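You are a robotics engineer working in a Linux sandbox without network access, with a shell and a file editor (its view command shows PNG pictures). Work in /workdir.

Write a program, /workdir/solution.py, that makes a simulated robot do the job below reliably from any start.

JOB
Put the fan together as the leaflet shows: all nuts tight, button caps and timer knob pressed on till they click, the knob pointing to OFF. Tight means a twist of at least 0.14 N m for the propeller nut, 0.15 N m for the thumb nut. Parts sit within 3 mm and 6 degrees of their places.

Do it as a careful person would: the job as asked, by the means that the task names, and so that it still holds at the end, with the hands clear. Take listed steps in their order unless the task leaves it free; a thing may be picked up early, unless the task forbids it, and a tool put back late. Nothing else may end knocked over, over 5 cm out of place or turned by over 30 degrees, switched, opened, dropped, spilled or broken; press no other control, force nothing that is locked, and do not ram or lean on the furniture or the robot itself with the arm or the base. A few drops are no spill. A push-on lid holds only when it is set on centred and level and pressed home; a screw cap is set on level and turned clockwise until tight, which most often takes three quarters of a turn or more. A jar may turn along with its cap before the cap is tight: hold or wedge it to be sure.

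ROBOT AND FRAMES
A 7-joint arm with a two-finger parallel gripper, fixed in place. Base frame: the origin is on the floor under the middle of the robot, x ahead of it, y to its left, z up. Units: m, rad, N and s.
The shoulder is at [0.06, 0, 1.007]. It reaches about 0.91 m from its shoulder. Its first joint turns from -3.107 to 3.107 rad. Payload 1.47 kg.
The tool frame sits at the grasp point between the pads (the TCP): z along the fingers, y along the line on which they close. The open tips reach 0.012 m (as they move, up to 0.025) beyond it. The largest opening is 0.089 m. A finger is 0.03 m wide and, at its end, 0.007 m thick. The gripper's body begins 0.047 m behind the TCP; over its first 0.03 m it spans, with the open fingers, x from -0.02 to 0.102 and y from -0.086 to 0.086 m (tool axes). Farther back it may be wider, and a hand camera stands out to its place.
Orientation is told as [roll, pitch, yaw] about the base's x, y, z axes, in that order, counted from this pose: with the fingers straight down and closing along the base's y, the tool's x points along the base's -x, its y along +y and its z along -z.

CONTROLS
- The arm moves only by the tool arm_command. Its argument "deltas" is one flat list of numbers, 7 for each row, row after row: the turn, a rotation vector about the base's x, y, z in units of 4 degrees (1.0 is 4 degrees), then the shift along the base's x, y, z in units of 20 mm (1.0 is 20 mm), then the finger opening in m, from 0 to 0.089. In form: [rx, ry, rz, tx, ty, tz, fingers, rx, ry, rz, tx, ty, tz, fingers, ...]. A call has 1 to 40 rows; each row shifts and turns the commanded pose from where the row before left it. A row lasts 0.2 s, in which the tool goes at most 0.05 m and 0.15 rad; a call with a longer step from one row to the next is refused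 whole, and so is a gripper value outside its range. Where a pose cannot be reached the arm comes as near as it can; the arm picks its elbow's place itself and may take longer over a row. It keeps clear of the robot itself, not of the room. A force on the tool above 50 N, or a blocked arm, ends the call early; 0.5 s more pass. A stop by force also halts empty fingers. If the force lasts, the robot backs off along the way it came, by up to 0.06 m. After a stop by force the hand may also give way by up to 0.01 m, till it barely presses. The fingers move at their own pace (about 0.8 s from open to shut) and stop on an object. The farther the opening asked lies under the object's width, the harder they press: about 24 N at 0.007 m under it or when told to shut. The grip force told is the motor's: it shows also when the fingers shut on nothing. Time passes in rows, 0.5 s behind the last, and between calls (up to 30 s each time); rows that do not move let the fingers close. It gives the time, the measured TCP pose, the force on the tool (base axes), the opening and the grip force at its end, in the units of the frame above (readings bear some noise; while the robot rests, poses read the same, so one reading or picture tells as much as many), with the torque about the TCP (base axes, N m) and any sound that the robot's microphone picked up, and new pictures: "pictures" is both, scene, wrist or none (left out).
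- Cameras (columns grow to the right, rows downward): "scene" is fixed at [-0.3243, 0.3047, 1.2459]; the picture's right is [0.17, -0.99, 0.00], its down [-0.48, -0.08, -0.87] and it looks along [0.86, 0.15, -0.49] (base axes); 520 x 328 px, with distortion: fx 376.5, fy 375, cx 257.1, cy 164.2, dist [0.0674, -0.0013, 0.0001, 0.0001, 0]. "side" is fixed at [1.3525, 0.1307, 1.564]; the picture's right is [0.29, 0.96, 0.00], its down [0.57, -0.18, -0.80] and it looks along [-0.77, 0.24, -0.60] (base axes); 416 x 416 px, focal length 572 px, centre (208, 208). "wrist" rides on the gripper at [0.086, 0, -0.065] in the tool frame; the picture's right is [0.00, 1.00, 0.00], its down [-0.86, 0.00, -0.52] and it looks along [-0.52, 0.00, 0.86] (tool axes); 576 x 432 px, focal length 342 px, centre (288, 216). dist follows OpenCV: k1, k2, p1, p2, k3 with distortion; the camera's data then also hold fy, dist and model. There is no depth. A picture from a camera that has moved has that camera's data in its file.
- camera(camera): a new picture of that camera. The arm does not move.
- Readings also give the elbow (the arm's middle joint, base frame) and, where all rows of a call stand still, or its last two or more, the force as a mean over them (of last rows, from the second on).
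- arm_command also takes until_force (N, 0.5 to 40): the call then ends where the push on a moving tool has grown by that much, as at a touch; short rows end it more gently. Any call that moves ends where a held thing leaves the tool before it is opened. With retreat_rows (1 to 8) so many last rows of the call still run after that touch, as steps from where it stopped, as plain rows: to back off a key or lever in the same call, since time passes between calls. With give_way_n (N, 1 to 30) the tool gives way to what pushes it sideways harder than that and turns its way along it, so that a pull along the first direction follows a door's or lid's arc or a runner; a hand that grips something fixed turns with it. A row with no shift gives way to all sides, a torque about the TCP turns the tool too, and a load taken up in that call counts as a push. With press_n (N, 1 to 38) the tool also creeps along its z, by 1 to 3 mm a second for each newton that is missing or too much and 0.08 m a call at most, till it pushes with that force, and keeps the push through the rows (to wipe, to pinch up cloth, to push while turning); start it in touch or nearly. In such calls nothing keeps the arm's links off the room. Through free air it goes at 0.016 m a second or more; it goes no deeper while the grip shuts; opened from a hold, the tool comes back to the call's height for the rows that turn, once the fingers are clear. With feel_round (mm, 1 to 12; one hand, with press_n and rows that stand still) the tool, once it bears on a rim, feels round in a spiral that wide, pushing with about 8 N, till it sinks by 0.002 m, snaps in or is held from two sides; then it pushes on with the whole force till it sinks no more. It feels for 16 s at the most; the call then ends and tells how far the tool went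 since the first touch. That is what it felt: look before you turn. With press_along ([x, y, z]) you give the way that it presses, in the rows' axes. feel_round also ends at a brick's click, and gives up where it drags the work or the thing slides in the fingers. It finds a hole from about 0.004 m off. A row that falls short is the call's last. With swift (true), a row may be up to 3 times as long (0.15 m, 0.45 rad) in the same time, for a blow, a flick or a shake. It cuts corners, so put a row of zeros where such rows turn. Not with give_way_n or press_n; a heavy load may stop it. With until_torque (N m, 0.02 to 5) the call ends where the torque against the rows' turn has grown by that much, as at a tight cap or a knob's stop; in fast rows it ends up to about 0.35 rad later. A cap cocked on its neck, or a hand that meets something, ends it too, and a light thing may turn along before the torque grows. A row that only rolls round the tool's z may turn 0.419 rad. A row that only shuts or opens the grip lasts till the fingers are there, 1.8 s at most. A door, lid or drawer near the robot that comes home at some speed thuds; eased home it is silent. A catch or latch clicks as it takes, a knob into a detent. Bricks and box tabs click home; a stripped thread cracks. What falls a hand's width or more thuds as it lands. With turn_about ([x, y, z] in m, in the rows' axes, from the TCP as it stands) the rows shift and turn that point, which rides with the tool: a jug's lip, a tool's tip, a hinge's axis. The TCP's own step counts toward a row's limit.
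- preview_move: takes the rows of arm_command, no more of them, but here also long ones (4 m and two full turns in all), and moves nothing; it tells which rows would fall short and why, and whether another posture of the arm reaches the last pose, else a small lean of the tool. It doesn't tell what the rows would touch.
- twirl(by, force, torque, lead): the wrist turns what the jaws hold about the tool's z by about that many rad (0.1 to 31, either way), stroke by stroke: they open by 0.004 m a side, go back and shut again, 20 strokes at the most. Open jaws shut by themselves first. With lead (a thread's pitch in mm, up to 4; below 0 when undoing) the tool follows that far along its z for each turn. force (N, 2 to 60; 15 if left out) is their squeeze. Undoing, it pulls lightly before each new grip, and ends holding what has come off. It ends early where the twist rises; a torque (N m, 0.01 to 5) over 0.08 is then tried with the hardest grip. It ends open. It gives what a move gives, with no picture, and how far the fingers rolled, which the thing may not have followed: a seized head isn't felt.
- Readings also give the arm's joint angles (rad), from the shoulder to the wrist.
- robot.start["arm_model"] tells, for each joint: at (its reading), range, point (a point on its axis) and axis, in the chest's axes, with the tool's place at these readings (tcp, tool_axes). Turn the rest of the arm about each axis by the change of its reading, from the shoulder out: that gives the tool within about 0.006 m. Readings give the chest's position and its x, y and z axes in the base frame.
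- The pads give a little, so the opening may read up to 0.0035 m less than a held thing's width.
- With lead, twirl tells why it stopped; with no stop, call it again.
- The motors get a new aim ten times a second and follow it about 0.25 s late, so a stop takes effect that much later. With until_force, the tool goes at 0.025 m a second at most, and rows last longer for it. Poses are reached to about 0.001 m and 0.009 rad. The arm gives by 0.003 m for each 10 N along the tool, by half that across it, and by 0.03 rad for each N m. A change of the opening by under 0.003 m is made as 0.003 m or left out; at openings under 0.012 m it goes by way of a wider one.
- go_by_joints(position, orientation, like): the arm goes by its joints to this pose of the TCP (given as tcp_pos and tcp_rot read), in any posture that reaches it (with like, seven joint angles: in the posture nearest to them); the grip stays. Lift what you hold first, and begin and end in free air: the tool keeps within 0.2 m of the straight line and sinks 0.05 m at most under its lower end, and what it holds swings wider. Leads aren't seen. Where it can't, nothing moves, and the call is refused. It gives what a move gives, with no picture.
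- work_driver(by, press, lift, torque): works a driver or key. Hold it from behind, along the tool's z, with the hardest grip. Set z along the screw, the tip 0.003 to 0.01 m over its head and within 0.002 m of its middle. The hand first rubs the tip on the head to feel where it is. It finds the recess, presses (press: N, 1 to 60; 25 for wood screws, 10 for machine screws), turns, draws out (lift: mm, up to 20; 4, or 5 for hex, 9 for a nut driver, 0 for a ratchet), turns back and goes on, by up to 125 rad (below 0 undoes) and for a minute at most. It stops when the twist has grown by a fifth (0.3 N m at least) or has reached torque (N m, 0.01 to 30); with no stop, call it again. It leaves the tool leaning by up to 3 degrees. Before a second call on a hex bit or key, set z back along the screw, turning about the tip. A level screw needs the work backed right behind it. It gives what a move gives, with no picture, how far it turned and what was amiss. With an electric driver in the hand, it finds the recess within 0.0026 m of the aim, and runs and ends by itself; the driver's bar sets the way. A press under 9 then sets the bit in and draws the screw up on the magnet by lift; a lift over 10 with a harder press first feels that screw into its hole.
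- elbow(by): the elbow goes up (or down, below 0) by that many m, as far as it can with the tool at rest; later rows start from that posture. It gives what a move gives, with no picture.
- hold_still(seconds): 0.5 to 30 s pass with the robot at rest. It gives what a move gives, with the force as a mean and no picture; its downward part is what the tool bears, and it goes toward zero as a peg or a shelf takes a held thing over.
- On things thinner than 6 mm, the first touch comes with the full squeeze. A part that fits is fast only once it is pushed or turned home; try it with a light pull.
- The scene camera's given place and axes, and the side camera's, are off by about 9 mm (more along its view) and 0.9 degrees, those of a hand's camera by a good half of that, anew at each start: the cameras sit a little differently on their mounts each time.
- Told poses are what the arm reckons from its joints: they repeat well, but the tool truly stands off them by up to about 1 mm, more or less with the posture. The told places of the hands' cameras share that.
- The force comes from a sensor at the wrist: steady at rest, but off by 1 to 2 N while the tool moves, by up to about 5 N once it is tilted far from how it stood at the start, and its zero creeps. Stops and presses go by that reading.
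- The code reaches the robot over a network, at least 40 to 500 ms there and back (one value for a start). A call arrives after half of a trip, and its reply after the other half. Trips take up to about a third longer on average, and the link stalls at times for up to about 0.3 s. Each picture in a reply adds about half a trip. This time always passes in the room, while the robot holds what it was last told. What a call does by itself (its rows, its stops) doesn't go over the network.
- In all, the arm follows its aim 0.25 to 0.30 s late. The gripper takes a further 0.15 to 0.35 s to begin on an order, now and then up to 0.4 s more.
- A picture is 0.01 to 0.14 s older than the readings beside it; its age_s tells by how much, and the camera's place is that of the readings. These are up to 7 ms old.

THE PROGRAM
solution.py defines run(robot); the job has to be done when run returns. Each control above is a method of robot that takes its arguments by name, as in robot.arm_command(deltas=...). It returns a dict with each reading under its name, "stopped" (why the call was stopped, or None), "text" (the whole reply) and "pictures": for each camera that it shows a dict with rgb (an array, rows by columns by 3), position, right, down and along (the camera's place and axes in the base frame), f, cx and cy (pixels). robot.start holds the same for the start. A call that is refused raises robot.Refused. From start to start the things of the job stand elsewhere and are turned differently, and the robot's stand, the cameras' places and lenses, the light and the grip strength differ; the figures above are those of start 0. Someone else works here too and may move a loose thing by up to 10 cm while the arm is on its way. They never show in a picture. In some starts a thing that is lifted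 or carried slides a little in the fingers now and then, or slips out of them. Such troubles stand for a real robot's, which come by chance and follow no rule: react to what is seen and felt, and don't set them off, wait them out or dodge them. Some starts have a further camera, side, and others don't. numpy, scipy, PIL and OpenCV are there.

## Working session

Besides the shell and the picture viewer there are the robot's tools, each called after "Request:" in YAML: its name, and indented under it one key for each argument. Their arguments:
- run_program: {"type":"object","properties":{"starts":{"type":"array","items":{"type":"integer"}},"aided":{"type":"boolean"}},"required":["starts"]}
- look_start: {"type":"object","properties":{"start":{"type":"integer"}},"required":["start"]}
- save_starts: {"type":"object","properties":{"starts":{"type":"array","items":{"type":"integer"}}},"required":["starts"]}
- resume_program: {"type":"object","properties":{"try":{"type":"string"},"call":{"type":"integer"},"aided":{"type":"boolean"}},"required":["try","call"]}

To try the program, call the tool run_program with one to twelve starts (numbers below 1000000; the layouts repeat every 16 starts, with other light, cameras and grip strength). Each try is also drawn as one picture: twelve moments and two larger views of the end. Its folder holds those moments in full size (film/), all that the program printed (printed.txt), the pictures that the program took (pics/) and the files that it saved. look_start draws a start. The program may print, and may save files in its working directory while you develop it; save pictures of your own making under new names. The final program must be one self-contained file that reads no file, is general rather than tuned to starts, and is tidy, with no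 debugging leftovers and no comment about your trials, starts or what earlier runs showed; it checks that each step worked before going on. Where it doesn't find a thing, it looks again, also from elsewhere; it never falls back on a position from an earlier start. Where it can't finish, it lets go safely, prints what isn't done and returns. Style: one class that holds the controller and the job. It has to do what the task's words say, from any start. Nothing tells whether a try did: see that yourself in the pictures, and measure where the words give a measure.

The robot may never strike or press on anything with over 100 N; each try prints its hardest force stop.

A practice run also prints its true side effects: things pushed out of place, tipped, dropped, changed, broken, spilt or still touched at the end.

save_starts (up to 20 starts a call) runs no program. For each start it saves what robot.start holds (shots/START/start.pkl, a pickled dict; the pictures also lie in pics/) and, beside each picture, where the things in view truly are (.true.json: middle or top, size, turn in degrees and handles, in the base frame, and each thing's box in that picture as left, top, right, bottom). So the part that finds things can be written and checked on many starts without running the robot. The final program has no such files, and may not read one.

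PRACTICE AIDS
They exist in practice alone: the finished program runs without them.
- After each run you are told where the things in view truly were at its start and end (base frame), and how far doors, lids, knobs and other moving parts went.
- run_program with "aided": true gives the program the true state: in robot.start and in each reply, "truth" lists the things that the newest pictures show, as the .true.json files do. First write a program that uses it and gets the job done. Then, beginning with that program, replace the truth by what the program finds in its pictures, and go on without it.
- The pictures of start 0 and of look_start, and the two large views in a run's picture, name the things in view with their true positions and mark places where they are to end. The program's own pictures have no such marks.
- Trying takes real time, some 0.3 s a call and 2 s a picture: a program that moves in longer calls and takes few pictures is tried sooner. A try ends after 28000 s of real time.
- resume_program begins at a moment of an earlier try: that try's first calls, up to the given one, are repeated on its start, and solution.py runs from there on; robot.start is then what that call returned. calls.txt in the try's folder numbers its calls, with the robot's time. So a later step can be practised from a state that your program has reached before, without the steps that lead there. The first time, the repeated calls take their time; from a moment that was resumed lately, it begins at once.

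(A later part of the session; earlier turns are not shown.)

```bash
cd /workdir && ls dev tmp | head -80 && wc -l dev/sol.py && sed -n 1,420p dev/sol.py
```

```text
dev:
arc.py
ba0.py
ba1.py
ba2.py
base.py
build.sh
collect.py
crops.py
hooks.py
jplot.py
log.sh
mont.py
off.py
p1.py
p2.py
p3.py
p4.py
s2.sh
sec.sh
sol.py
sol_039.py
stat.py
t1.py
t10.py
t11.py
t12.py
t13.py
t2.py
t3.py
t4.py
t5.py
t6.py
t7.py
t8.py
t9.py
vis.py
vis2.py

tmp:
a.png
all_scene.png
all_side.png
all_wrist.png
b.png
cal.pkl
cal0.npy
cal0b.npy
faces.pkl
inv.pkl
only.py
q.py
rec.py
rounds.pkl
sol_v029.py
t8b.py
things.pkl
truth.pkl
truth.py
v.py
1215 dev/sol.py
"""Puts the fan together in the leaflet's order.

Everything is located with the hand camera, by fitting outlines of known size to the edges in its
pictures. The hand's orientation is a heading (the way its camera stands out from the fingers) and
a lean (finger tips towards the camera's side). Hand axes: x to the camera, z up the fingers.
A part's "foot" is the middle of its underside. Units: m, rad, N.
"""

from collections import namedtuple

import cv2
import numpy as np
from scipy.optimize import least_squares
from scipy.spatial.transform import Rotation

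# Looks: radius and height of the round face, its bore, lower rims (radius, height), colour, and the share of the
# outline that must be seen. Then the room taken up.
Shape = namedtuple("Shape", "radius top bore rims colour proof girth height")
SHAPES = {
    "spacer": Shape(0.0110, 0.0100, 0.0045, [(0.0110, 0)], "dark", 0.6, 0.011, 0.010),
    "propeller": Shape(0.0180, 0.0200, 0.0044, [], "orange", 0.75, 0.068, 0.020),
    "propeller nut": Shape(0.0134, 0.0120, 0, [(0.0140, 0.0004)], "plain", 0.75, 0.014, 0.016),
    "grille": Shape(0.0198, 0.0280, 0, [], "plain", 0.6, 0.020, 0.035),
    "thumb nut": Shape(0.0121, 0.0220, 0.0029, [(0.0121, 0.0118), (0.0070, 0)], "dark", 0.57, 0.013, 0.022),
    "blue cap": Shape(0.0095, 0.0133, 0, [(0.0095, 0)], "blue", 0.7, 0.010, 0.015),
    "white cap": Shape(0.0095, 0.0133, 0, [(0.0095, 0)], "plain", 0.75, 0.010, 0.015),
    "red cap": Shape(0.0095, 0.0133, 0, [(0.0095, 0)], "red", 0.7, 0.010, 0.015),
    "knob": Shape(0.0163, 0.0170, 0, [(0.0163, 0.0003)], "dark", 0.6, 0.017, 0.018),
    "lamp's smoke cap": Shape(0.0208, 0.0140, 0, [], "plain", 0.6, 0.022, 0.028),
    "lamp's filler cap": Shape(0.0126, 0.0140, 0, [], "brass", 0.6, 0.014, 0.017),
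    "lamp's chimney": Shape(0.0290, 0.0400, 0, [], "plain", 0.6, 0.034, 0.127),
}
# Ranges of (red - blue) and (green - the mean of red and blue), as shares of the brightness.
COLOURS = {
    "plain": ((-0.35, 0.45), (-0.12, 0.25)),
    "dark": ((-0.35, 0.45), (-0.12, 0.25)),
    "blue": ((-3.0, -0.5), (-0.5, 0.1)),
    "red": ((0.6, 3.0), (-1.5, -0.3)),
    "orange": ((0.35, 3.0), (-0.28, 0.13)),
    "brass": ((0.6, 3.0), (0.13, 0.5)),
}
# Handling: width in the fingers, how far over its foot the finger tips stay, the foot's height over the
# housing's top when just set on and when home, and the thread's pitch.
Fitting = namedtuple("Fitting", "width tips on home pitch")
CAP = Fitting(0.019, 0.005, 0.005, 0.004, 0)
FITTINGS = {
    "spacer": Fitting(0.022, 0.0022, -0.037, -0.037, 0),
    "propeller": Fitting(0.036, 0.0135, -0.027, -0.027, 0),
    "propeller nut": Fitting(0.028, 0.004, 0.001, -0.007, 0.00125),
    "grille": Fitting(0.040, 0.016, 0.0, 0.0, 0),
    "thumb nut": Fitting(0.024, 0.011, 0.010, 0.005, 0.0008),
    "blue cap": CAP,
    "white cap": CAP,
    "red cap": CAP,
    "knob": Fitting(0.033, 0.005, 0.005, 0.004, 0),
}
# The leaflet's steps, with places in the housing's frame: origin on the shaft, x towards the panel.
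Step = namedtuple("Step", "kind x y")
STEPS = [Step(kind, 0, 0) for kind in ("spacer", "propeller", "propeller nut", "grille")]
STEPS += [Step("thumb nut", x * 0.071, y * 0.071) for x, y in ((-1, -1), (1, 1), (1, -1), (-1, 1))]
STEPS += [Step("blue cap", 0.116, -0.068), Step("white cap", 0.116, -0.033), Step("red cap", 0.116, 0.002),
          Step("knob", 0.116, 0.052)]
# How a loose part rests: the evidence for it, the share of its outline that fits, and its pose.
Rest = namedtuple("Rest", "evidence share tilt turn x y")
SOCKET = 0.004
TIP_FROM, TIP_TO = -0.3, 1.0
OFF = np.pi / 2
HOUSING_HEIGHT = 0.0655
TABLE_HEIGHT = 0.74
TRAVEL_HEIGHT = 0.145
TIGHT = 0.20
ROUNDS = 6
SLANT = 0.22

CAMERA = np.array([0.086, 0, 0.065])
CAMERA_AXES = np.array([[0, -1, 0], [-0.8556, 0, 0.5176], [-0.5176, 0, -0.8556]]).T
CAMERA_TILT = 0.544
FINGER_ROOM = 0.012
LEANS = (0.0, 0.1, 0.15, 0.2, 0.28, 0.36, 0.44, 0.52, 0.6, 0.68, 0.76, 0.84)
SWINGS = np.arange(-24, 25) * 0.1
UP = np.array([0.0, 0.0, 1.0])


class FanAssembler:
    """The controller and the job. A step that fails raises RuntimeError and is then tried afresh."""

    def __init__(self, robot):
        self.robot = robot
        self.now = robot.start
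        self.shoulder = np.add(self.now["chest position"], self.now["arm_model"]["point"][1])
        self.grip = 0.089
        self.sync()
        self.mount = np.zeros(6)
        self.table = TABLE_HEIGHT
        self.housing = None
        self.things = []
        self.done = []
        self.load = None
        self.fast = False
        self.blocked = []
        self.surveys = 0

    # ------------------------------------------------------------------ the hand

    @staticmethod
    def wrap(angle, period=2 * np.pi):
        return (angle + period / 2) % period - period / 2

    @staticmethod
    def hand_axes(heading, lean):
        return Rotation.from_euler("ZY", (heading, -lean)).as_matrix()

    @staticmethod
    def tip_length(opening):
        return np.sqrt(0.055 ** 2 - ((opening - 0.018) / 2) ** 2) - 0.030

    def finger_points(self, opening):
        profile = ((0, 0), (0.007, 0), (0.013, 0.01), (0.013, 0.04), (0.025, 0.05), (0.038, 0.061))
        return np.array([(x, opening / 2 + y, z - self.tip_length(opening))
                         for x in (-0.015, 0, 0.015) for y, z in profile])

    def hand_points(self, opening):
        """Points on the underside of fingers, knuckles, body, camera and wrist."""
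        body = [(x, y, 0.047) for x in (-0.02, 0.03) for y in (0, 0.026, 0.052)]
        body += [(x, opening / 2 + 0.05, 0.047) for x in (-0.015, 0.015)]
        body += [(x, 0.015, 0.063) for x in (0.05, 0.08, 0.11)]
        body += [(-0.055, 0, 0.083), (-0.055, 0.018, 0.083), (-0.04, 0.035, 0.12), (0, 0.05, 0.12)]
        side = np.vstack([self.finger_points(opening), body])
        return np.vstack([side, side * [1, -1, 1]])

    def foot_in_hand(self, kind, lean):
        """Where a part's foot lies when it is gripped as planned. A leaning hand grips by its low corner."""
        fitting = FITTINGS[kind]
        back = min(0.03 * lean, 0.012) if kind == "propeller" else min(0.02 * lean, 0.008)
        depth = fitting.tips + (0.015 - back) * np.sin(lean)
        return np.array([-back, 0, -self.tip_length(fitting.width)]) - depth * self.hand_axes(0, lean)[2]

    def outward(self, point):
        return np.arctan2(point[1] - self.shoulder[1], point[0] - self.shoulder[0])

    def spare_reach(self, tcp, axes):
        wrist = (tcp - self.shoulder) @ axes + 0.247 * UP
        return 0.649 - np.hypot(wrist[2], np.hypot(wrist[0], wrist[1]) - 0.076)

    # -------------------------------------------------------------------- moving

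    def measured(self):
        turn = Rotation.from_euler("xyz", self.now["tcp_rot"]).as_matrix()
        return np.array(self.now["tcp_pos"], float), turn * [-1, -1, 1]

    def sync(self):
        """Takes the measured pose as the one from which the next rows start."""
        self.tcp, self.axes = self.measured()
        rough = self.outward(self.tcp) - self.now["joint angles"][6]
        self.heading = rough + self.wrap(np.arctan2(self.axes[1, 0], self.axes[0, 0]) - rough)
        self.lean = np.arcsin(self.axes[2, 0])

    def where(self, offset):
        tcp, axes = self.measured()
        return tcp + axes @ offset

    def pause(self, count=1, grip=None):
        self.grip = self.grip if grip is None else grip
        return [[0] * 6 + [self.grip]] * count

    def path(self, offset, point, heading=None, lean=None):
        """Rows that take the hand's point at offset straight to point, while heading and lean change evenly."""
        start = np.r_[self.tcp + self.axes @ offset, self.heading, self.lean]
        end = np.r_[point, self.heading if heading is None else heading, self.lean if lean is None else lean]
        way, angle = np.linalg.norm((end - start)[:3]), np.linalg.norm((end - start)[3:])
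        rolls = way + np.abs(offset[:2]).sum() + abs(end[4]) + np.abs(self.axes[:2, 2]).sum() < 1e-6
        count = max(1, angle / (0.41 if rolls else 0.13), (way + angle * np.linalg.norm(offset)) / 0.047)
        rows = []
        for pose in np.linspace(start, end, int(np.ceil(count)) + 1)[1:]:
            axes = self.hand_axes(*pose[3:])
            tcp = pose[:3] - axes @ offset
            turn = Rotation.from_matrix(axes @ self.axes.T).as_rotvec()
            rows.append([*turn / np.radians(4), *(tcp - self.tcp) / 0.02, self.grip])
            self.tcp, self.axes = tcp, axes
        self.heading, self.lean = end[3:]
        return rows

    def send(self, rows, **options):
        """Runs the rows and tells whether they were stopped."""
        for first in range(0, len(rows), 40):
            self.now = self.robot.arm_command(deltas=np.ravel(rows[first:first + 40]).astype(float).tolist(), **options)
            self.fast |= "snap" in self.now["text"]
            if self.now["stopped"] or "out of reach" in self.now["text"] or "press_n" in options:
                self.sync()
                break
        return bool(self.now["stopped"])

        self.send(self.pause(2, opening))

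    def rise(self):
        """Straight up, till the fingers and their load pass over everything on the table."""
        lowest = self.load["offset"] if self.load else np.array([-0.015, 0, -0.025])
        point = self.tcp + self.axes @ lowest
        if point[2] < self.table + TRAVEL_HEIGHT - 0.012:
            self.send(self.path(lowest, np.r_[point[:2], self.table + TRAVEL_HEIGHT]))

    def unwind_shoulder(self):
        """The elbow creeps round the shoulder from move to move. This turns it back before joint 1 is at its end."""
        self.sync()
        self.send(self.path(np.zeros(3), self.tcp + 0.06 * UP))
        outward, joints = self.outward(self.tcp), self.now["joint angles"]
        like = [outward - 0.8, 0.2, 0.8, joints[3], 0.2, joints[5], outward - self.heading]
        try:
            self.now = self.robot.go_by_joints(position=self.now["tcp_pos"], orientation=self.now["tcp_rot"],
                                               like=np.array(like).tolist())
        except self.robot.Refused as refusal:
            print(refusal)

    def travel(self, offset, point, heading, lean):
        self.rise()
        for attempt in range(3):
            if self.send(self.path(offset, point, heading, lean) + self.pause()):
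                raise RuntimeError(self.now["stopped"])
            if attempt < 2 and abs(self.now["joint angles"][0]) > 2.4:
                self.unwind_shoulder()
            elif np.linalg.norm(self.measured()[0] + self.hand_axes(heading, lean) @ offset - point) < 0.005:
                break
            self.sync()

    def hover(self, offset, point, heading, lean):
        self.travel(offset, np.r_[point[:2], self.table + TRAVEL_HEIGHT], heading, lean)

    def descend(self, offset, point, heading=None, lean=None):
        """Lines up over point and goes down to it, or to the first touch. Gives the height left over."""
        over = np.r_[point[:2], (self.tcp + self.axes @ offset)[2]]
        self.send(self.path(offset, over, heading, lean) + self.path(offset, point), until_force=4)
        return self.where(offset)[2] - point[2]

    def press(self, force, slant=0.0, **options):
        """Presses down. The arm gives outwards under load; a slant towards the robot makes up for that."""
        way = -UP - slant * self.hand_axes(self.outward(self.tcp), 0)[:, 0]
        self.send(self.pause(12), press_n=force, press_along=way.tolist(), **options)

    # ------------------------------------------------------------------ outlines

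    @staticmethod
    def circle(x, y, z, radius, count):
        """An outline has a row for each point: its place and its tangent."""
        angles = (np.arange(count) + 0.5) * 2 * np.pi / count
        c, s, one = np.cos(angles), np.sin(angles), np.ones(count)
        return np.c_[x + radius * c, y + radius * s, z * one, -s, c, 0 * one]

    @staticmethod
    def line(start, end, z, count):
        start, end = np.r_[start, z], np.r_[end, z]
        points = start + np.linspace(0.03, 0.97, count)[:, None] * (end - start)
        return np.c_[points, np.tile((end - start) / np.linalg.norm(end - start), (count, 1))]

    @staticmethod
    def placed(outline, pose):
        c, s = np.cos(pose[3]), np.sin(pose[3])
        turn = np.array([[c, s, 0], [-s, c, 0], [0, 0, 1]])
        return np.c_[outline[:, :3] @ turn + pose[:3], outline[:, 3:] @ turn]

    def housing_outline(self):
        corners = [(0.090, -0.085), (0.142, -0.085), (0.142, 0.085), (0.090, 0.085)]
        pieces = [self.line(corners[i - 1], corners[i], 0.0006, 14 if i % 2 else 40) for i in range(4)]
        pieces += [self.circle(0.116 + 0.0215 * np.cos(a), 0.052 + 0.0215 * np.sin(a), 0.0006, 0.0015, 6)
                   for a in np.arange(8) * np.pi / 4]
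        pieces += [self.line((-0.075, y), (0.085, y), 0, 24) for y in (-0.09, 0.09)]
        pieces.append(self.line((-0.09, -0.075), (-0.09, 0.075), 0, 24))
        covered = any(step.kind == "grille" for step in self.done)
        return np.vstack(pieces + [self.grille_outline() if covered else self.circle(0, 0, 0, 0.0737, 72)])

    def grille_outline(self):
        side = np.vstack([self.line((-0.07, 0.085), (0.07, 0.085), 0.004, 20),
                          self.circle(0.071, 0.071, 0.004, 0.0035, 12)])
        return np.vstack([self.placed(side, (0, 0, 0, k * np.pi / 2)) for k in range(4)]
                         + [self.circle(0, 0, 0.028, 0.0198, 32)])

    def part_outline(self, kind, view, pose, close):
        """A part's edges about its foot. From afar only its face shows, or of a dark part only its silhouette."""
        if kind == "grille":
            return self.grille_outline()
        shape = SHAPES[kind]
        eye = (view["origin"] - pose[:3]) @ self.hand_axes(pose[3], 0)
        face = self.circle(0, 0, shape.top, shape.radius, 48)
        if shape.colour == "dark" and not close:
            face = face[face[:, :2] @ eye[:2] < shape.radius ** 2]
        pieces = [face] + ([self.circle(0, 0, shape.top, shape.bore, 24)] if shape.bore else [])
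        above = [(shape.radius, shape.top)]
        for radius, height in shape.rims if close or shape.colour == "dark" else []:
            rim = self.circle(0, 0, height, radius, 48)
            for girth, level in above:
                crossing = rim[:, :3] + (eye - rim[:, :3]) * (level - height) / (eye[2] - height)
                rim = rim[np.linalg.norm(crossing[:, :2], axis=1) > girth]
            pieces.append(rim)
            above.append((radius, height))
        return np.vstack(pieces)

    # ------------------------------------------------------------------ pictures

    def look(self):
        self.sync()
        return self.make_view(self.robot.camera(camera="wrist")["pictures"]["wrist"], self.now["opening"])

    def look_at(self, point, heading, lean, distance):
        self.travel(CAMERA + distance * CAMERA_AXES[:, 2], point, heading, lean)
        return self.look()

    def make_view(self, picture, opening):
        image = cv2.GaussianBlur(picture["rgb"].astype(np.float32), (0, 0), 0.7)
        view = dict(image=image, f=picture["f"], middle=np.array([picture["cx"], picture["cy"]]),
                    grain=max(np.median(np.linalg.norm(image[:, 1:] - image[:, :-1], axis=2)), 0.5),
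                    origin=np.array(picture["position"], float), free=np.zeros(image.shape[:2], np.uint8),
                    axes=np.array([picture["right"], picture["down"], picture["along"]], float).T)
        view["free"][3:-3, 3:-3] = 1
        finger = np.vstack([self.finger_points(opening - 0.005), [(0.015, opening / 2 - 0.0025, 0.04)]])
        for side in (-1, 1):
            points = (finger * [1.05, side, 1.04] - CAMERA) @ CAMERA_AXES @ view["axes"].T + view["origin"]
            self.hide(view, self.project(view, points))
        return view

    @staticmethod
    def hide(view, pixels):
        cv2.fillConvexPoly(view["free"], cv2.convexHull(np.clip(pixels, -2e4, 2e4).astype(np.int32)), 0)

    def camera_pose(self, view, mount=None):
        mount = self.mount if mount is None else mount
        return view["origin"] + view["axes"] @ mount[:3], view["axes"] @ cv2.Rodrigues(mount[3:])[0]

    def project(self, view, points, mount=None):
        origin, axes = self.camera_pose(view, mount)
        local = (points - origin) @ axes
        return local[..., :2] / np.maximum(local[..., 2:], 1e-3) * view["f"] + view["middle"]

    @staticmethod
    def sample(image, pixels):
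        pixels = np.clip(pixels, -10, 4000).astype(np.float32)
        if pixels.ndim == 2:
            return cv2.remap(image, pixels[None], None, cv2.INTER_LINEAR)[0]
        return cv2.remap(image, pixels, None, cv2.INTER_LINEAR)

    def edge_map(self, view, centre, half, step, sharp=False):
        """Edge directions (as doubled angles) on the level plane round centre, as if seen from above.
        With sharp, smooth shading does not count."""
        ticks = np.arange(-round(half / step), round(half / step) + 1) * step
        grid = np.dstack([*np.meshgrid(ticks, ticks), np.zeros((len(ticks),) * 2)]) + centre
        pixels = self.project(view, grid)
        shrink = step * view["f"] / np.linalg.norm(view["origin"] - centre)
        image = self.sample(cv2.GaussianBlur(view["image"], (0, 0), 0.5 * shrink) if shrink > 1.3 else view["image"], pixels)
        gx, gy = (cv2.Sobel(image, cv2.CV_32F, *order, scale=1 / 8) for order in ((1, 0), (0, 1)))
        xx, yy, xy = (gx * gx).sum(2), (gy * gy).sum(2), (gx * gy).sum(2)
        weight = self.sample(view["free"], pixels) / (xx + yy + np.float32(1.5 * view["grain"]) ** 2)
        if sharp:
            weight *= 1 - cv2.morphologyEx(xx + yy, cv2.MORPH_OPEN, np.ones((5, 5))) / (xx + yy + 1e-6)
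        return dict(grid=grid, step=step, cos=(xx - yy) * weight, sin=2 * xy * weight)

    @staticmethod
    def match(edge_map, outline):
        """How well the edges follow the outline, for every place of its origin (1 is perfect)."""
        cells = np.round(outline[:, :2] / edge_map["step"]).astype(int)
        half = np.abs(cells).max()
        tx, ty = outline[:, 3], outline[:, 4]
        total = 0
        for name, value in (("cos", ty * ty - tx * tx), ("sin", -2 * tx * ty)):
            kernel = np.zeros((2 * half + 1,) * 2, np.float32)
            np.add.at(kernel, (cells[:, 1] + half, cells[:, 0] + half), value)
            total = total + cv2.filter2D(edge_map[name], -1, kernel, borderType=cv2.BORDER_CONSTANT)
        return total / len(outline)

    def search(self, view, outline, pose, span, turns=(0.0,), step=0.002):
        """The best pose of a mostly flat outline within span of the given pose."""
        level = np.median(outline[:, 2])
        outline = outline[np.abs(outline[:, 2] - level) < 0.005]
        size = np.linalg.norm(outline[:, :2], axis=1).max()
        edge_map = self.edge_map(view, pose[:3] + level * UP, span + size + 3 * step, step)
        near = np.linalg.norm(edge_map["grid"][..., :2] - pose[:2], axis=2) <= span
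        scores = np.array([self.match(edge_map, self.placed(outline, (0, 0, 0, pose[3] + turn))) * near for turn in turns])
        turn, *cell = np.unravel_index(scores.argmax(), scores.shape)
        return np.r_[edge_map["grid"][tuple(cell)][:2], pose[2], pose[3] + turns[turn]]

    def edges(self, view, outline, reach):
        """The strongest edge within reach pixels of each outline point: place, normal, found, in sight."""
        pixels = self.project(view, outline[:, :3])
        along = self.project(view, outline[:, :3] + 1e-4 * outline[:, 3:]) - pixels
        along /= np.linalg.norm(along, axis=1, keepdims=True) + 1e-9
        normal = along[:, ::-1] * [1, -1]
        offsets = np.arange(-reach - 1, reach + 1.01, 0.25)
        across = pixels[:, None] + offsets[None, :, None] * normal[:, None]
        profile = sum(self.sample(view["image"], across + k * along[:, None]) for k in (-1, 0, 1)) / 3
        slope = np.linalg.norm(profile[:, 4:] - profile[:, :-4], axis=2)
        peak, height, index = slope.argmax(1), slope.max(1), np.arange(slope.shape[1])
        weight = np.maximum(slope - 0.6 * height[:, None], 0) * (np.abs(index - peak[:, None]) < 6)
        shift = weight @ offsets[2:-2] / (weight.sum(1) + 1e-9)
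        seen = self.sample(view["free"], pixels) > 0
        found = seen & (peak > 1) & (peak < len(index) - 2) & (height > 1.5 * view["grain"])
        return pixels + shift[:, None] * normal, normal, found, seen

    def fit(self, view, model, values, leeway, reaches=(4, 2.5, 2), least=0.7):
        """Moves model(values) onto the picture's edges. Gives the values and the share of the outline that fits,
        out of what is in sight but out of no less than the share least of the whole."""
        start = values = np.array(values, float)
        leeway = np.array(leeway, float)
        for reach in reaches:
            target, normal, found, seen = self.edges(view, model(values), reach)

            def misses(v):
                return ((self.project(view, model(v)[:, :3]) - target) * normal).sum(1)

            miss = misses(values)
            slopes = np.array([(misses(values + 0.01 * d) - miss) * 100 for d in np.diag(leeway)]).T
            for _ in range(4):
                weight = found / (1 + (miss / (0.2 * reach)) ** 2)
                change = np.linalg.solve(slopes.T * weight @ slopes + np.eye(len(values)),
                                         slopes.T @ (weight * miss) + (values - start) / leeway)
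                values, miss = values - change * leeway, miss - slopes @ change
        pixel = np.linalg.norm(model(values)[:, :3] - view["origin"], axis=1) / view["f"]
        good = found & (np.abs(miss) < np.maximum(0.8, 0.0004 / pixel))
        return values, good.sum() / max(seen.sum(), least * len(seen))

    def fit_pose(self, view, outline, pose, leeway, **options):
        return self.fit(view, lambda values: self.placed(outline, values), pose, leeway, **options)
```

```bash
cd /workdir && sed -n 420,820p dev/sol.py
```

```text
    def fit_part(self, kind, view, pose, close):
        leeway = (0.002, 0.002, 1e-5, 0.03 if kind == "grille" else 1e-5)
        return self.fit_pose(view, self.part_outline(kind, view, pose, close), pose, leeway)

    # --------------------------------------------------------------- the housing

    def on_housing(self, x, y, z=0.0):
        return self.placed(np.array([[x, y, z, 0, 0, 0]]), self.housing)[0, :3]

    def in_housing_frame(self, point):
        return (np.asarray(point[:2]) - self.housing[:2]) @ self.hand_axes(self.housing[3], 0)[:2, :2]

    def teal_spot(self):
        """Where the largest teal patch of the scene camera's picture lies, as a list of one place or none."""
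        picture = self.robot.camera(camera="scene")["pictures"]["scene"]
        hsv = cv2.cvtColor(cv2.GaussianBlur(picture["rgb"], (0, 0), 1.2), cv2.COLOR_RGB2HSV)
        mask = cv2.morphologyEx(cv2.inRange(hsv, (78, 90, 35), (100, 255, 255)), cv2.MORPH_CLOSE, np.ones((5, 5)))
        count, _, stats, middles = cv2.connectedComponentsWithStats(mask)
        if count < 2:
            return []
        pixel = (middles[1 + stats[1:, 4].argmax()] - [picture["cx"], picture["cy"]]) / picture["f"]
        ray = np.r_[pixel, 1] @ np.array([picture["right"], picture["down"], picture["along"]])
        spot = picture["position"] + ray * (self.table + 0.05 - picture["position"][2]) / min(ray[2], -0.05)
        return [spot[:2]] if np.linalg.norm(spot - self.shoulder) < 1.0 else []

    def find_housing(self):
        """Looks down from high up: where it was last seen or seems to be, then all round."""
        spots = [] if self.housing is None else [self.housing[:2]]
        spots += self.teal_spot()
        spots += [self.shoulder[:2] + 0.58 * np.array([np.cos(a), np.sin(a)]) for a in np.arange(0, 2.2, 0.35)]
        outline = self.housing_outline()
        for spot in spots:
            pose = np.r_[spot, self.table + HOUSING_HEIGHT, 0]
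            view = self.look_at(pose[:3], self.outward(spot), CAMERA_TILT, 0.31)
            pose = self.search(view, outline, pose, 0.16, np.arange(-np.pi, np.pi, 0.05), 0.003)
            pose, share = self.fit_pose(view, outline, pose, (0.01, 0.01, 0.01, 0.05), reaches=(6, 4, 2.5, 2))
            if share > 0.6:
                self.housing = pose
                return view
        raise RuntimeError("the fan housing was not found")

    def calibrate(self, first_view):
        """Views the housing from several sides. That tells its pose and how the camera sits on the hand."""
        views = [first_view]
        for x, swing, lean, distance in ((0.0, 1.6, 0.1, 0.24), (0.09, 0.8, 0.3, 0.17), (0.03, 0, CAMERA_TILT, 0.22),
                                         (0.09, -0.8, 0.3, 0.17), (0.02, -1.6, 0.1, 0.24)):
            point = self.on_housing(x, 0)
            views.append(self.look_at(point, self.outward(point) + swing, lean, distance))
        self.solve_mount(views)

    def solve_mount(self, views):
        outline = self.housing_outline()
        poses, marks = [], []
        for view in views:
            pose = self.search(view, outline, self.housing, 0.025, (-0.025, 0, 0.025))
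            pose, share = self.fit_pose(view, outline, pose, (0.01, 0.01, 0.01, 0.05), reaches=(6, 4, 2.5, 2), least=0.4)
            if share > 0.55:
                poses.append(pose)
                marks.append((view, *self.edges(view, self.placed(outline, pose), 2)[:3]))
        if len(marks) < len(views) - 1:
            raise RuntimeError("the views of the housing do not agree")

        def misses(values):
            points = self.placed(outline, values[6:10])[:, :3]
            return np.concatenate([((self.project(view, points + play, values[:6]) - target) * normal).sum(1)[found]
                                   for play, (view, target, normal, found) in zip(values[10:].reshape(-1, 3), marks)])

        values = prior = np.r_[np.zeros(6), np.median(poses, axis=0), np.zeros(3 * len(marks))]
        leeway = np.r_[[0.004] * 3, [0.008] * 3, [1] * 4, [0.0004] * 3 * len(marks)]
        weight = 1.0
        for scale in (3, 1, 0.4, 0.4):
            values = least_squares(lambda v: np.r_[weight * misses(v), (v - prior) / leeway], values,
                                   x_scale=0.001, max_nfev=4).x
            weight = 1 / np.sqrt(1 + (misses(values) / scale) ** 2)
        self.mount, self.housing = values[:6], values[6:10]
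        self.table = self.housing[2] - HOUSING_HEIGHT

    def track_housing(self, view):
        """Follows a small shift of the housing. Tells whether the view shows it clearly."""
        outline = self.housing_outline()
        starts = (self.housing, self.search(view, outline, self.housing, 0.015, (-0.03, 0, 0.03)))
        pose, share = max((self.fit_pose(view, outline, start, (0.002, 0.002, 1e-5, 0.01), least=0.2) for start in starts),
                          key=lambda result: result[1])
        if share > 0.55:
            self.housing = pose
        return share > 0.55

    def check_housing(self):
        """Brings the housing's pose up to date from straight above it."""
        for _ in range(2):
            point = self.on_housing(0.03, 0)
            if self.track_housing(self.look_at(point, self.outward(point), CAMERA_TILT, 0.22)):
                return
            self.find_housing()
            self.housing[2] = self.table + HOUSING_HEIGHT
        raise RuntimeError("the fan housing is not seen clearly")

    # ----------------------------------------------------------- the loose parts

    def face(self, kind, view, pose, shares):
        """The colour of a part's round face at each of these shares of its radius."""
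        shape = SHAPES[kind]
        rings = np.multiply.outer(shares, self.circle(0, 0, 0, shape.radius, 180)[:, :3]) + pose[:3] + shape.top * UP
        return np.median(self.sample(view["image"], self.project(view, rings)), axis=1) + 1

    def pointer(self, view, pose):
        """The direction of the knob's white line, or None if the face shows no such line."""
        middle = pose[:3] + SHAPES["knob"].top * UP
        spokes = self.circle(0, 0, 0, 1, 90)[:, None]
        across = np.arange(-8, 9)[:, None] * 0.0005
        strips = [self.sample(view["image"], self.project(view, middle + radius * spokes[..., :3] + across * spokes[..., 3:]))
                  for radius in np.arange(4, 14) * 0.001]
        light = np.log(np.mean(strips, axis=3) + 5)
        ridge = np.median(light[..., 5:-5] - np.maximum(light[..., :-10], light[..., 10:]), axis=0)
        spoke, side = np.unravel_index(ridge.argmax(), ridge.shape)
        if ridge.max() < 0.2:
            return None
        sides = np.vstack([self.line((-0.006, y), (0.006, y), 0, 24) for y in (-0.0016, 0.0016)])
        reach = 0.0014 * view["f"] / np.linalg.norm(middle - view["origin"])
        x, y, _, *tangent = spokes[spoke, 0]
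        bar = np.r_[middle + 0.009 * np.array([x, y, 0]) + across[side + 5] * tangent, np.arctan2(y, x)]
        return self.fit_pose(view, sides, bar, (0.001, 0.001, 1e-5, 0.2), reaches=[reach] * 3)[0][3]

    def has_colour(self, kind, view, pose):
        for red, green, blue in self.face(kind, view, pose, (0.6, 0.82)):
            tints = np.array([red - blue, green - (red + blue) / 2]) * 3 / (red + green + blue)
            if not all(low < tint < high for tint, (low, high) in zip(tints, COLOURS[SHAPES[kind].colour])):
                return False
        return True

    def looks_like(self, kind, view, pose):
        """Whether a loose part has its colour, the knob its line and a thumb nut its dark bore."""
        if not self.has_colour(kind, view, pose):
            return False
        if kind == "thumb nut":
            bore, head = self.face(kind, view, pose, (0.08, 0.6)).mean(axis=1)
            return bore < 0.85 * head
        return kind != "knob" or self.pointer(view, pose) is not None

    def on_open_table(self, view, point):
        """Whether point lies before the leaflet, and the housing neither stands on it nor hides it."""
        origin = view["origin"]
        crossing = origin + (point - origin) * (origin[2] - self.housing[2]) / (origin[2] - point[2])
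        places = np.array([self.in_housing_frame(p) for p in (point, crossing)])
        return places[0, 1] < 0.125 and (np.abs(places - [0.0275, 0]) > [0.1175, 0.09]).any(axis=1).all()

    def sightings(self, view, centre, span):
        """The loose things that a view shows on the table within span of centre."""
        origin, level = self.camera_pose(view)[0], self.table + 0.018
        edge_map = self.edge_map(view, np.r_[centre[:2], level], span + 0.02, 0.001)
        found = []
        for kind, shape in SHAPES.items():
            scale = (origin[2] - level) / (origin[2] - self.table - shape.top)
            rings = [self.circle(0, 0, 0, scale * radius, count) for radius, count in ((shape.radius, 48), (shape.bore, 24))
                     if radius]
            score = self.match(edge_map, np.vstack(rings))
            peaks = (score > (0.45 if shape.colour == "dark" else 0.65)) & (score == cv2.dilate(score, np.ones((5, 5))))
            for point, share in zip(origin + (edge_map["grid"][peaks] - origin) / scale, score[peaks]):
                pose = np.r_[point[:2], self.table, 0]
                if not (self.on_open_table(view, point) and self.looks_like(kind, view, pose)):
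                    continue
                if kind == "grille":
                    pose = self.search(view, self.grille_outline(), pose, 0.004, np.arange(-0.8, 0.8, 0.04))
                if kind in FITTINGS:
                    pose, share = self.fit_part(kind, view, pose, close=False)
                if share > shape.proof:
                    found.append(dict(kind=kind, pose=pose, score=share, range=np.linalg.norm(point - origin)))
        kept = []
        for thing in sorted(found, key=lambda thing: (thing["kind"] != "grille", -thing["score"])):
            if not any(self.overlap(thing, other) for other in kept):
                kept.append(thing)
        return kept

    @staticmethod
    def overlap(thing, other):
        girth = max(0.08 if t["kind"] == "grille" else SHAPES[t["kind"]].girth for t in (thing, other))
        return np.linalg.norm(thing["pose"][:2] - other["pose"][:2]) < girth

    def note(self, view, centre, span):
        """Adds a view's sightings to the things known, and gives those that it showed."""
        seen = []
        for thing in self.sightings(view, centre, span):
            for known in self.things:
                if known["kind"] == thing["kind"] and np.linalg.norm((known["pose"] - thing["pose"])[:2]) < 0.016:
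                    known["score"] += thing["score"]
                    if thing["range"] < max(known["range"], 0.28):
                        known.update(pose=thing["pose"], range=thing["range"])
                    seen.append(known)
                    break
            else:
                self.things.append(thing)
                seen.append(thing)
        return seen

    def forget(self, thing):
        self.things = [other for other in self.things if other is not thing]

    def survey(self):
        """Looks over the table round the housing, each time from other sides. Gives the views and their middles."""
        swing = (0.0, 0.7, -0.7)[self.surveys % 3]
        self.surveys += 1
        self.things, views = [], []
        self.set_grip(0.089)
        for x, y in ((0.29, -0.05), (0.19, -0.19), (0.0, -0.19), (-0.18, -0.15), (-0.19, 0.02)):
            point = self.on_housing(x, y, -HOUSING_HEIGHT)
            views.append((self.look_at(point, self.outward(point) + swing, CAMERA_TILT, 0.32), point))
            self.note(*views[-1], 0.22)
        return views

    # -------------------------------------------------------------- fallen parts

    @staticmethod
    def drums(kind):
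        """A small round part as a stack of cylinders from its top down: radius, lower and upper end."""
        shape = SHAPES[kind]
        return np.c_[shape.rims, [shape.top] + [height for _, height in shape.rims[:-1]]]

    def resting_height(self, kind, tilt):
        """How high the middle of a part's top cylinder lies over the table when the part is tipped by tilt."""
        drums = self.drums(kind)
        ends = np.c_[drums[:, 1], np.r_[SHAPES[kind].height, drums[1:, 2]]] - drums[0, 1:].mean()
        return (drums[:, :1] * np.sin(tilt) - ends * np.cos(tilt)).max()

    def resting_outline(self, kind, view, spot, tilt, turn):
        """The edges in sight of a part whose top is tipped by tilt towards turn, cast on the level of spot."""
        drums, bore, axes = self.drums(kind), SHAPES[kind].bore, self.hand_axes(turn, -tilt)
        origin = self.camera_pose(view)[0]
        foot = np.r_[spot[:2], self.table + self.resting_height(kind, tilt)] - drums[0, 1:].mean() * axes[:, 2]
        eye = (origin - foot) @ axes
        side = np.array([-eye[1], eye[0]]) / np.hypot(*eye[:2])
        rings = [(radius, z) for radius, *ends in drums for z in ends] + [(bore or SOCKET, 0), (bore, drums[0, 2])]
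        points = np.vstack([self.circle(0, 0, z, radius, int(4000 * radius)) for radius, z in rings if radius]
                           + [(*way * radius * side, z, 0, 0, 1) for radius, low, high in drums for way in (-1, 1)
                              for z in np.arange(low + 0.001, high, 0.001)])
        rays = points[:, None, :3] + np.arange(1, 40, 2)[:, None] * 0.001 * eye / np.linalg.norm(eye)
        across, along = np.hypot(rays[..., :1], rays[..., 1:2]), rays[..., 2:]
        points = points[~((across < drums[:, 0] - 2e-4) & (along > drums[:, 1]) & (along < drums[:, 2])).any(axis=(1, 2))]
        rays = np.array([points[:, :3], points[:, :3] + 1e-4 * points[:, 3:]]) @ axes.T + foot - origin
        cast, ahead = origin + rays * (spot[2] - origin[2]) / rays[..., 2:]
        outline = np.c_[cast - spot, (ahead - cast) / (np.linalg.norm(ahead - cast, axis=1, keepdims=True) + 1e-12)]
        return outline[np.unique(np.round(outline[:, :2] / 0.0014), axis=0, return_index=True)[1]]

    def best_rest(self, kind, views, spot, span, turns):
        """The way of resting near spot that explains most of the views' edges."""
        spot = np.r_[spot[:2], self.table + 0.011]
        maps = [self.edge_map(view, spot, span + 0.03, 0.001, sharp=True) for view in views]
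        grid, rests = maps[0]["grid"][30:-30, 30:-30], []
        ways = [(tilt, turn) for tilt in (1.17, np.pi / 2) for turn in np.arange(turns) * 2 * np.pi / turns]
        for tilt, turn in ways + [(0.0, 0.0)] + [(np.pi, 0.0)] * (kind != "spacer"):
            outlines = [self.resting_outline(kind, view, spot, tilt, turn) for view in views]
            counts = [len(outline) for outline in outlines]
            shares = np.average(list(map(self.match, maps, outlines)), axis=0, weights=counts)[30:-30, 30:-30]
            cell = np.unravel_index(shares.argmax(), shares.shape)
            rests.append(Rest((shares[cell] - 0.42) * np.mean(counts), shares[cell], tilt, turn, *grid[cell][:2]))
        return max(rests)

    def rests_in_colour(self, kind, view, rest):
        level = self.table + self.resting_height(kind, rest.tilt)
        return self.has_colour(kind, view, np.array([rest.x, rest.y, level - SHAPES[kind].top]))

    def suspects(self, kind, views):
        """The spots where the survey's views show something like the part in any position, the likeliest first."""
        taken = [[self.on_housing(x, y, z) for x in (-0.09, 0.145) for y in (-0.09, 0.09) for z in (0, -HOUSING_HEIGHT)]]
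        for thing in (thing for thing in self.things if thing["score"] > 0.9):
            shape, (x, y, z, _) = SHAPES[thing["kind"]], thing["pose"]
            taken.append(np.vstack([self.circle(x, y, z + height, shape.girth, 16) for height in (0, shape.top)])[:, :3])
        rests = []
        for view, centre in views:
            for corners in taken:
                self.hide(view, self.project(view, np.array(corners)))
            for shift in np.mgrid[-0.15:0.2:0.1, -0.15:0.2:0.1].reshape(2, -1).T:
                rest = self.best_rest(kind, [view], centre[:2] + shift, 0.05, 24)
                if (rest.share > 0.42 and self.rests_in_colour(kind, view, rest)
                        and self.on_open_table(view, np.array([rest.x, rest.y, self.table + 0.02]))):
                    rests.append(rest)
        spots = []
        for rest in sorted(rests, reverse=True):
            if all(np.linalg.norm(spot - rest[-2:]) > 0.02 for spot in spots):
                spots.append(np.array(rest[-2:]))
        return spots[:3]

    def study(self, kind, spot, span):
        """Looks at a spot from above and from two sides. Tells how the part rests there, or None."""
        views = []
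        self.set_grip(0.089)
        for swing, lean in ((0, CAMERA_TILT), (0.8, 0.05), (-0.8, 0.05)):
            point = np.r_[spot, self.table]
            views.append(self.look_at(point, self.outward(spot) + swing, lean, 0.235 if lean > 0.1 else 0.26))
            rest = self.best_rest(kind, views, spot, span, 48)
            spot, span = np.array(rest[-2:]), 0.012
        return rest if rest.share > 0.45 and self.rests_in_colour(kind, views[0], rest) else None

    def low_offset(self, kind, lean):
        """The point of the table under the finger tips' middle when they all but touch it."""
        return -self.tip_length(FITTINGS[kind].width) * UP - (0.0015 + 0.015 * abs(np.sin(lean))) * self.hand_axes(0, lean)[2]

    def turn_up(self, kind, rest):
        """Grips a fallen part across its axis, tips it up by leaning the hand, and sets it down in the clear.
        One that lies awkwardly is only moved there. Gives the new spot."""
        foot = np.array([rest.x, rest.y, self.table])
        thing, outward = dict(kind=kind, pose=np.r_[foot, 0]), self.outward(foot)
        blocks, choices = self.obstacles(thing), []
        for lean in (TIP_FROM, 0.0, 0.2, 0.4):
            turns = rest.turn + np.array([0] if lean == TIP_FROM else [0, np.pi])
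            swings = SWINGS if rest.tilt > 3 else self.wrap(turns - outward)
            rooms = self.room(kind, foot, lean, outward + swings, blocks, self.low_offset(kind, lean))
            merits = np.minimum(rooms, 0.008) - (abs(swings) > 2.5) - 0.0005 * abs(swings) - 0.01 * (lean + 0.3)
            choices.append((merits.max(), outward + swings[merits.argmax()], lean))
        merit, heading, lean = max(choices)
        offset = self.low_offset(kind, lean)
        if merit < -0.5:
            raise RuntimeError(f"the fallen {kind} is out of reach")
        self.hover_open(kind, foot, heading, lean)
        self.descend(offset, foot, heading, lean)
        self.send(self.shut_on(kind) + self.pause())
        if not self.holds(kind):
            self.let_go(kind)
            return foot[:2]
        self.load = dict(kind=kind, offset=offset, lean=lean, heading=heading, source=thing)
        lean = TIP_TO if lean == TIP_FROM else lean
        offset, choices = self.low_offset(kind, lean), []
        for spot in [self.on_housing(x, y, -HOUSING_HEIGHT) for x in np.arange(-0.1, 0.33, 0.02) for y in (-0.15, -0.19)]:
            headings = self.outward(spot) + np.array([-1.4, 1.4])
            merits = np.minimum(self.room(kind, spot, lean, headings, blocks, offset), 0.03)
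            choices.append((merits.max() - 0.02 * np.linalg.norm(spot - foot), headings[merits.argmax()], *spot))
        _, heading, *spot = max(choices)
        self.hover(offset, spot, heading, lean)
        if self.descend(offset, np.array(spot), heading, lean) > 0.015:
            raise RuntimeError(f"the {kind} could not be set down")
        self.let_go(kind)
        self.rise()
        return np.array(spot[:2])

    def stand_up(self, kind, spot):
        """Turns the part at spot until it stands upright. Tells whether it does."""
        for turn in range(6):
            rest = self.study(kind, spot, 0.045 if turn else 0.015)
            if rest is None:
                break
            if rest.tilt == 0:
                pose = np.array([rest.x, rest.y, self.table, 0])
                self.things.append(dict(kind=kind, pose=pose, score=1, range=1, studied=True))
                return True
            spot = self.turn_up(kind, rest)
        return False

    # ------------------------------------------------------------------ planning

    def obstacles(self, but=None):
        """Upright blocks with round corners: x, y, turn, half length, half width, corner radius, top."""
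        blocks = [(*self.on_housing(0.0275, 0)[:2], self.housing[3], 0.103, 0.076, 0.015, self.housing[2])]
        for step in STEPS[3:]:
            shape = SHAPES[step.kind]
            girth, top = (shape.girth, shape.height + FITTINGS[step.kind].home) if step in self.done else (0.003, 0.018)
            if step is not but and (step in self.done or step.kind != "grille"):
                blocks.append((*self.on_housing(step.x, step.y)[:2], 0, 0, 0, girth, self.housing[2] + top))
        for thing in self.things:
            x, y, z, turn = thing["pose"]
            if not (isinstance(but, dict) and np.linalg.norm(but["pose"][:2] - (x, y)) < 0.015):
                blocks.append((x, y, 0, 0, 0, SHAPES[thing["kind"]].girth, z + SHAPES[thing["kind"]].height))
                if thing["kind"] == "grille":
                    blocks.append((x, y, turn, 0.075, 0.075, 0.01, z + 0.014))
        return np.array(blocks)

    def room(self, kind, foot, lean, headings, blocks, offset=None):
        """For each heading, the room round the open hand when it is at a part; -1 where the arm does not reach."""
        offset = self.foot_in_hand(kind, lean) if offset is None else offset
        points = self.hand_points(FITTINGS[kind].width + FINGER_ROOM)
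        c, s = np.cos(blocks[:, 2]), np.sin(blocks[:, 2])
        rooms = []
        for heading in headings:
            axes = self.hand_axes(heading, lean)
            tcp = foot - axes @ offset
            raised = tcp + (self.table + TRAVEL_HEIGHT - foot[2]) * UP
            x, y, z = (tcp + points @ axes.T).T[:, :, None]
            dx, dy = x - blocks[:, 0], y - blocks[:, 1]
            beside = np.hypot(np.maximum(np.abs(dx * c + dy * s) - blocks[:, 3], 0),
                              np.maximum(np.abs(dy * c - dx * s) - blocks[:, 4], 0)) - blocks[:, 5]
            reaches = self.spare_reach(tcp, axes) > 0.008 and self.spare_reach(raised, axes) > 0.002
            rooms.append(np.maximum(beside, z - blocks[:, 6]).min() if reaches else -1.0)
        return np.array(rooms)

    def seat(self, step, height):
        return self.on_housing(step.x, step.y, height)

    def sweep(self, step, lean):
        """The headings, from the outward one to either side, that the hand can take at a step's place."""
        foot = self.seat(step, FITTINGS[step.kind].home)
        headings = self.outward(foot) + SWINGS
        in_well = foot[2] < self.housing[2] - 0.001
        clear = self.room(step.kind, foot, lean, headings, self.obstacles(step)) > (-0.5 if in_well else 0)
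        runs = np.cumsum(~clear)
        return headings[clear & (runs == np.bincount(runs, clear).argmax())]

    def working_lean(self, step):
        """The lean that gives long strokes at a step's place. An upright hand rolls fastest."""
        return max(LEANS, key=lambda lean: len(self.sweep(step, lean)) * (1.1 - lean if lean else 2))

    def plan_grasp(self, step, thing):
        """The heading and the smallest lean that leave room at the part and also serve at its place."""
```

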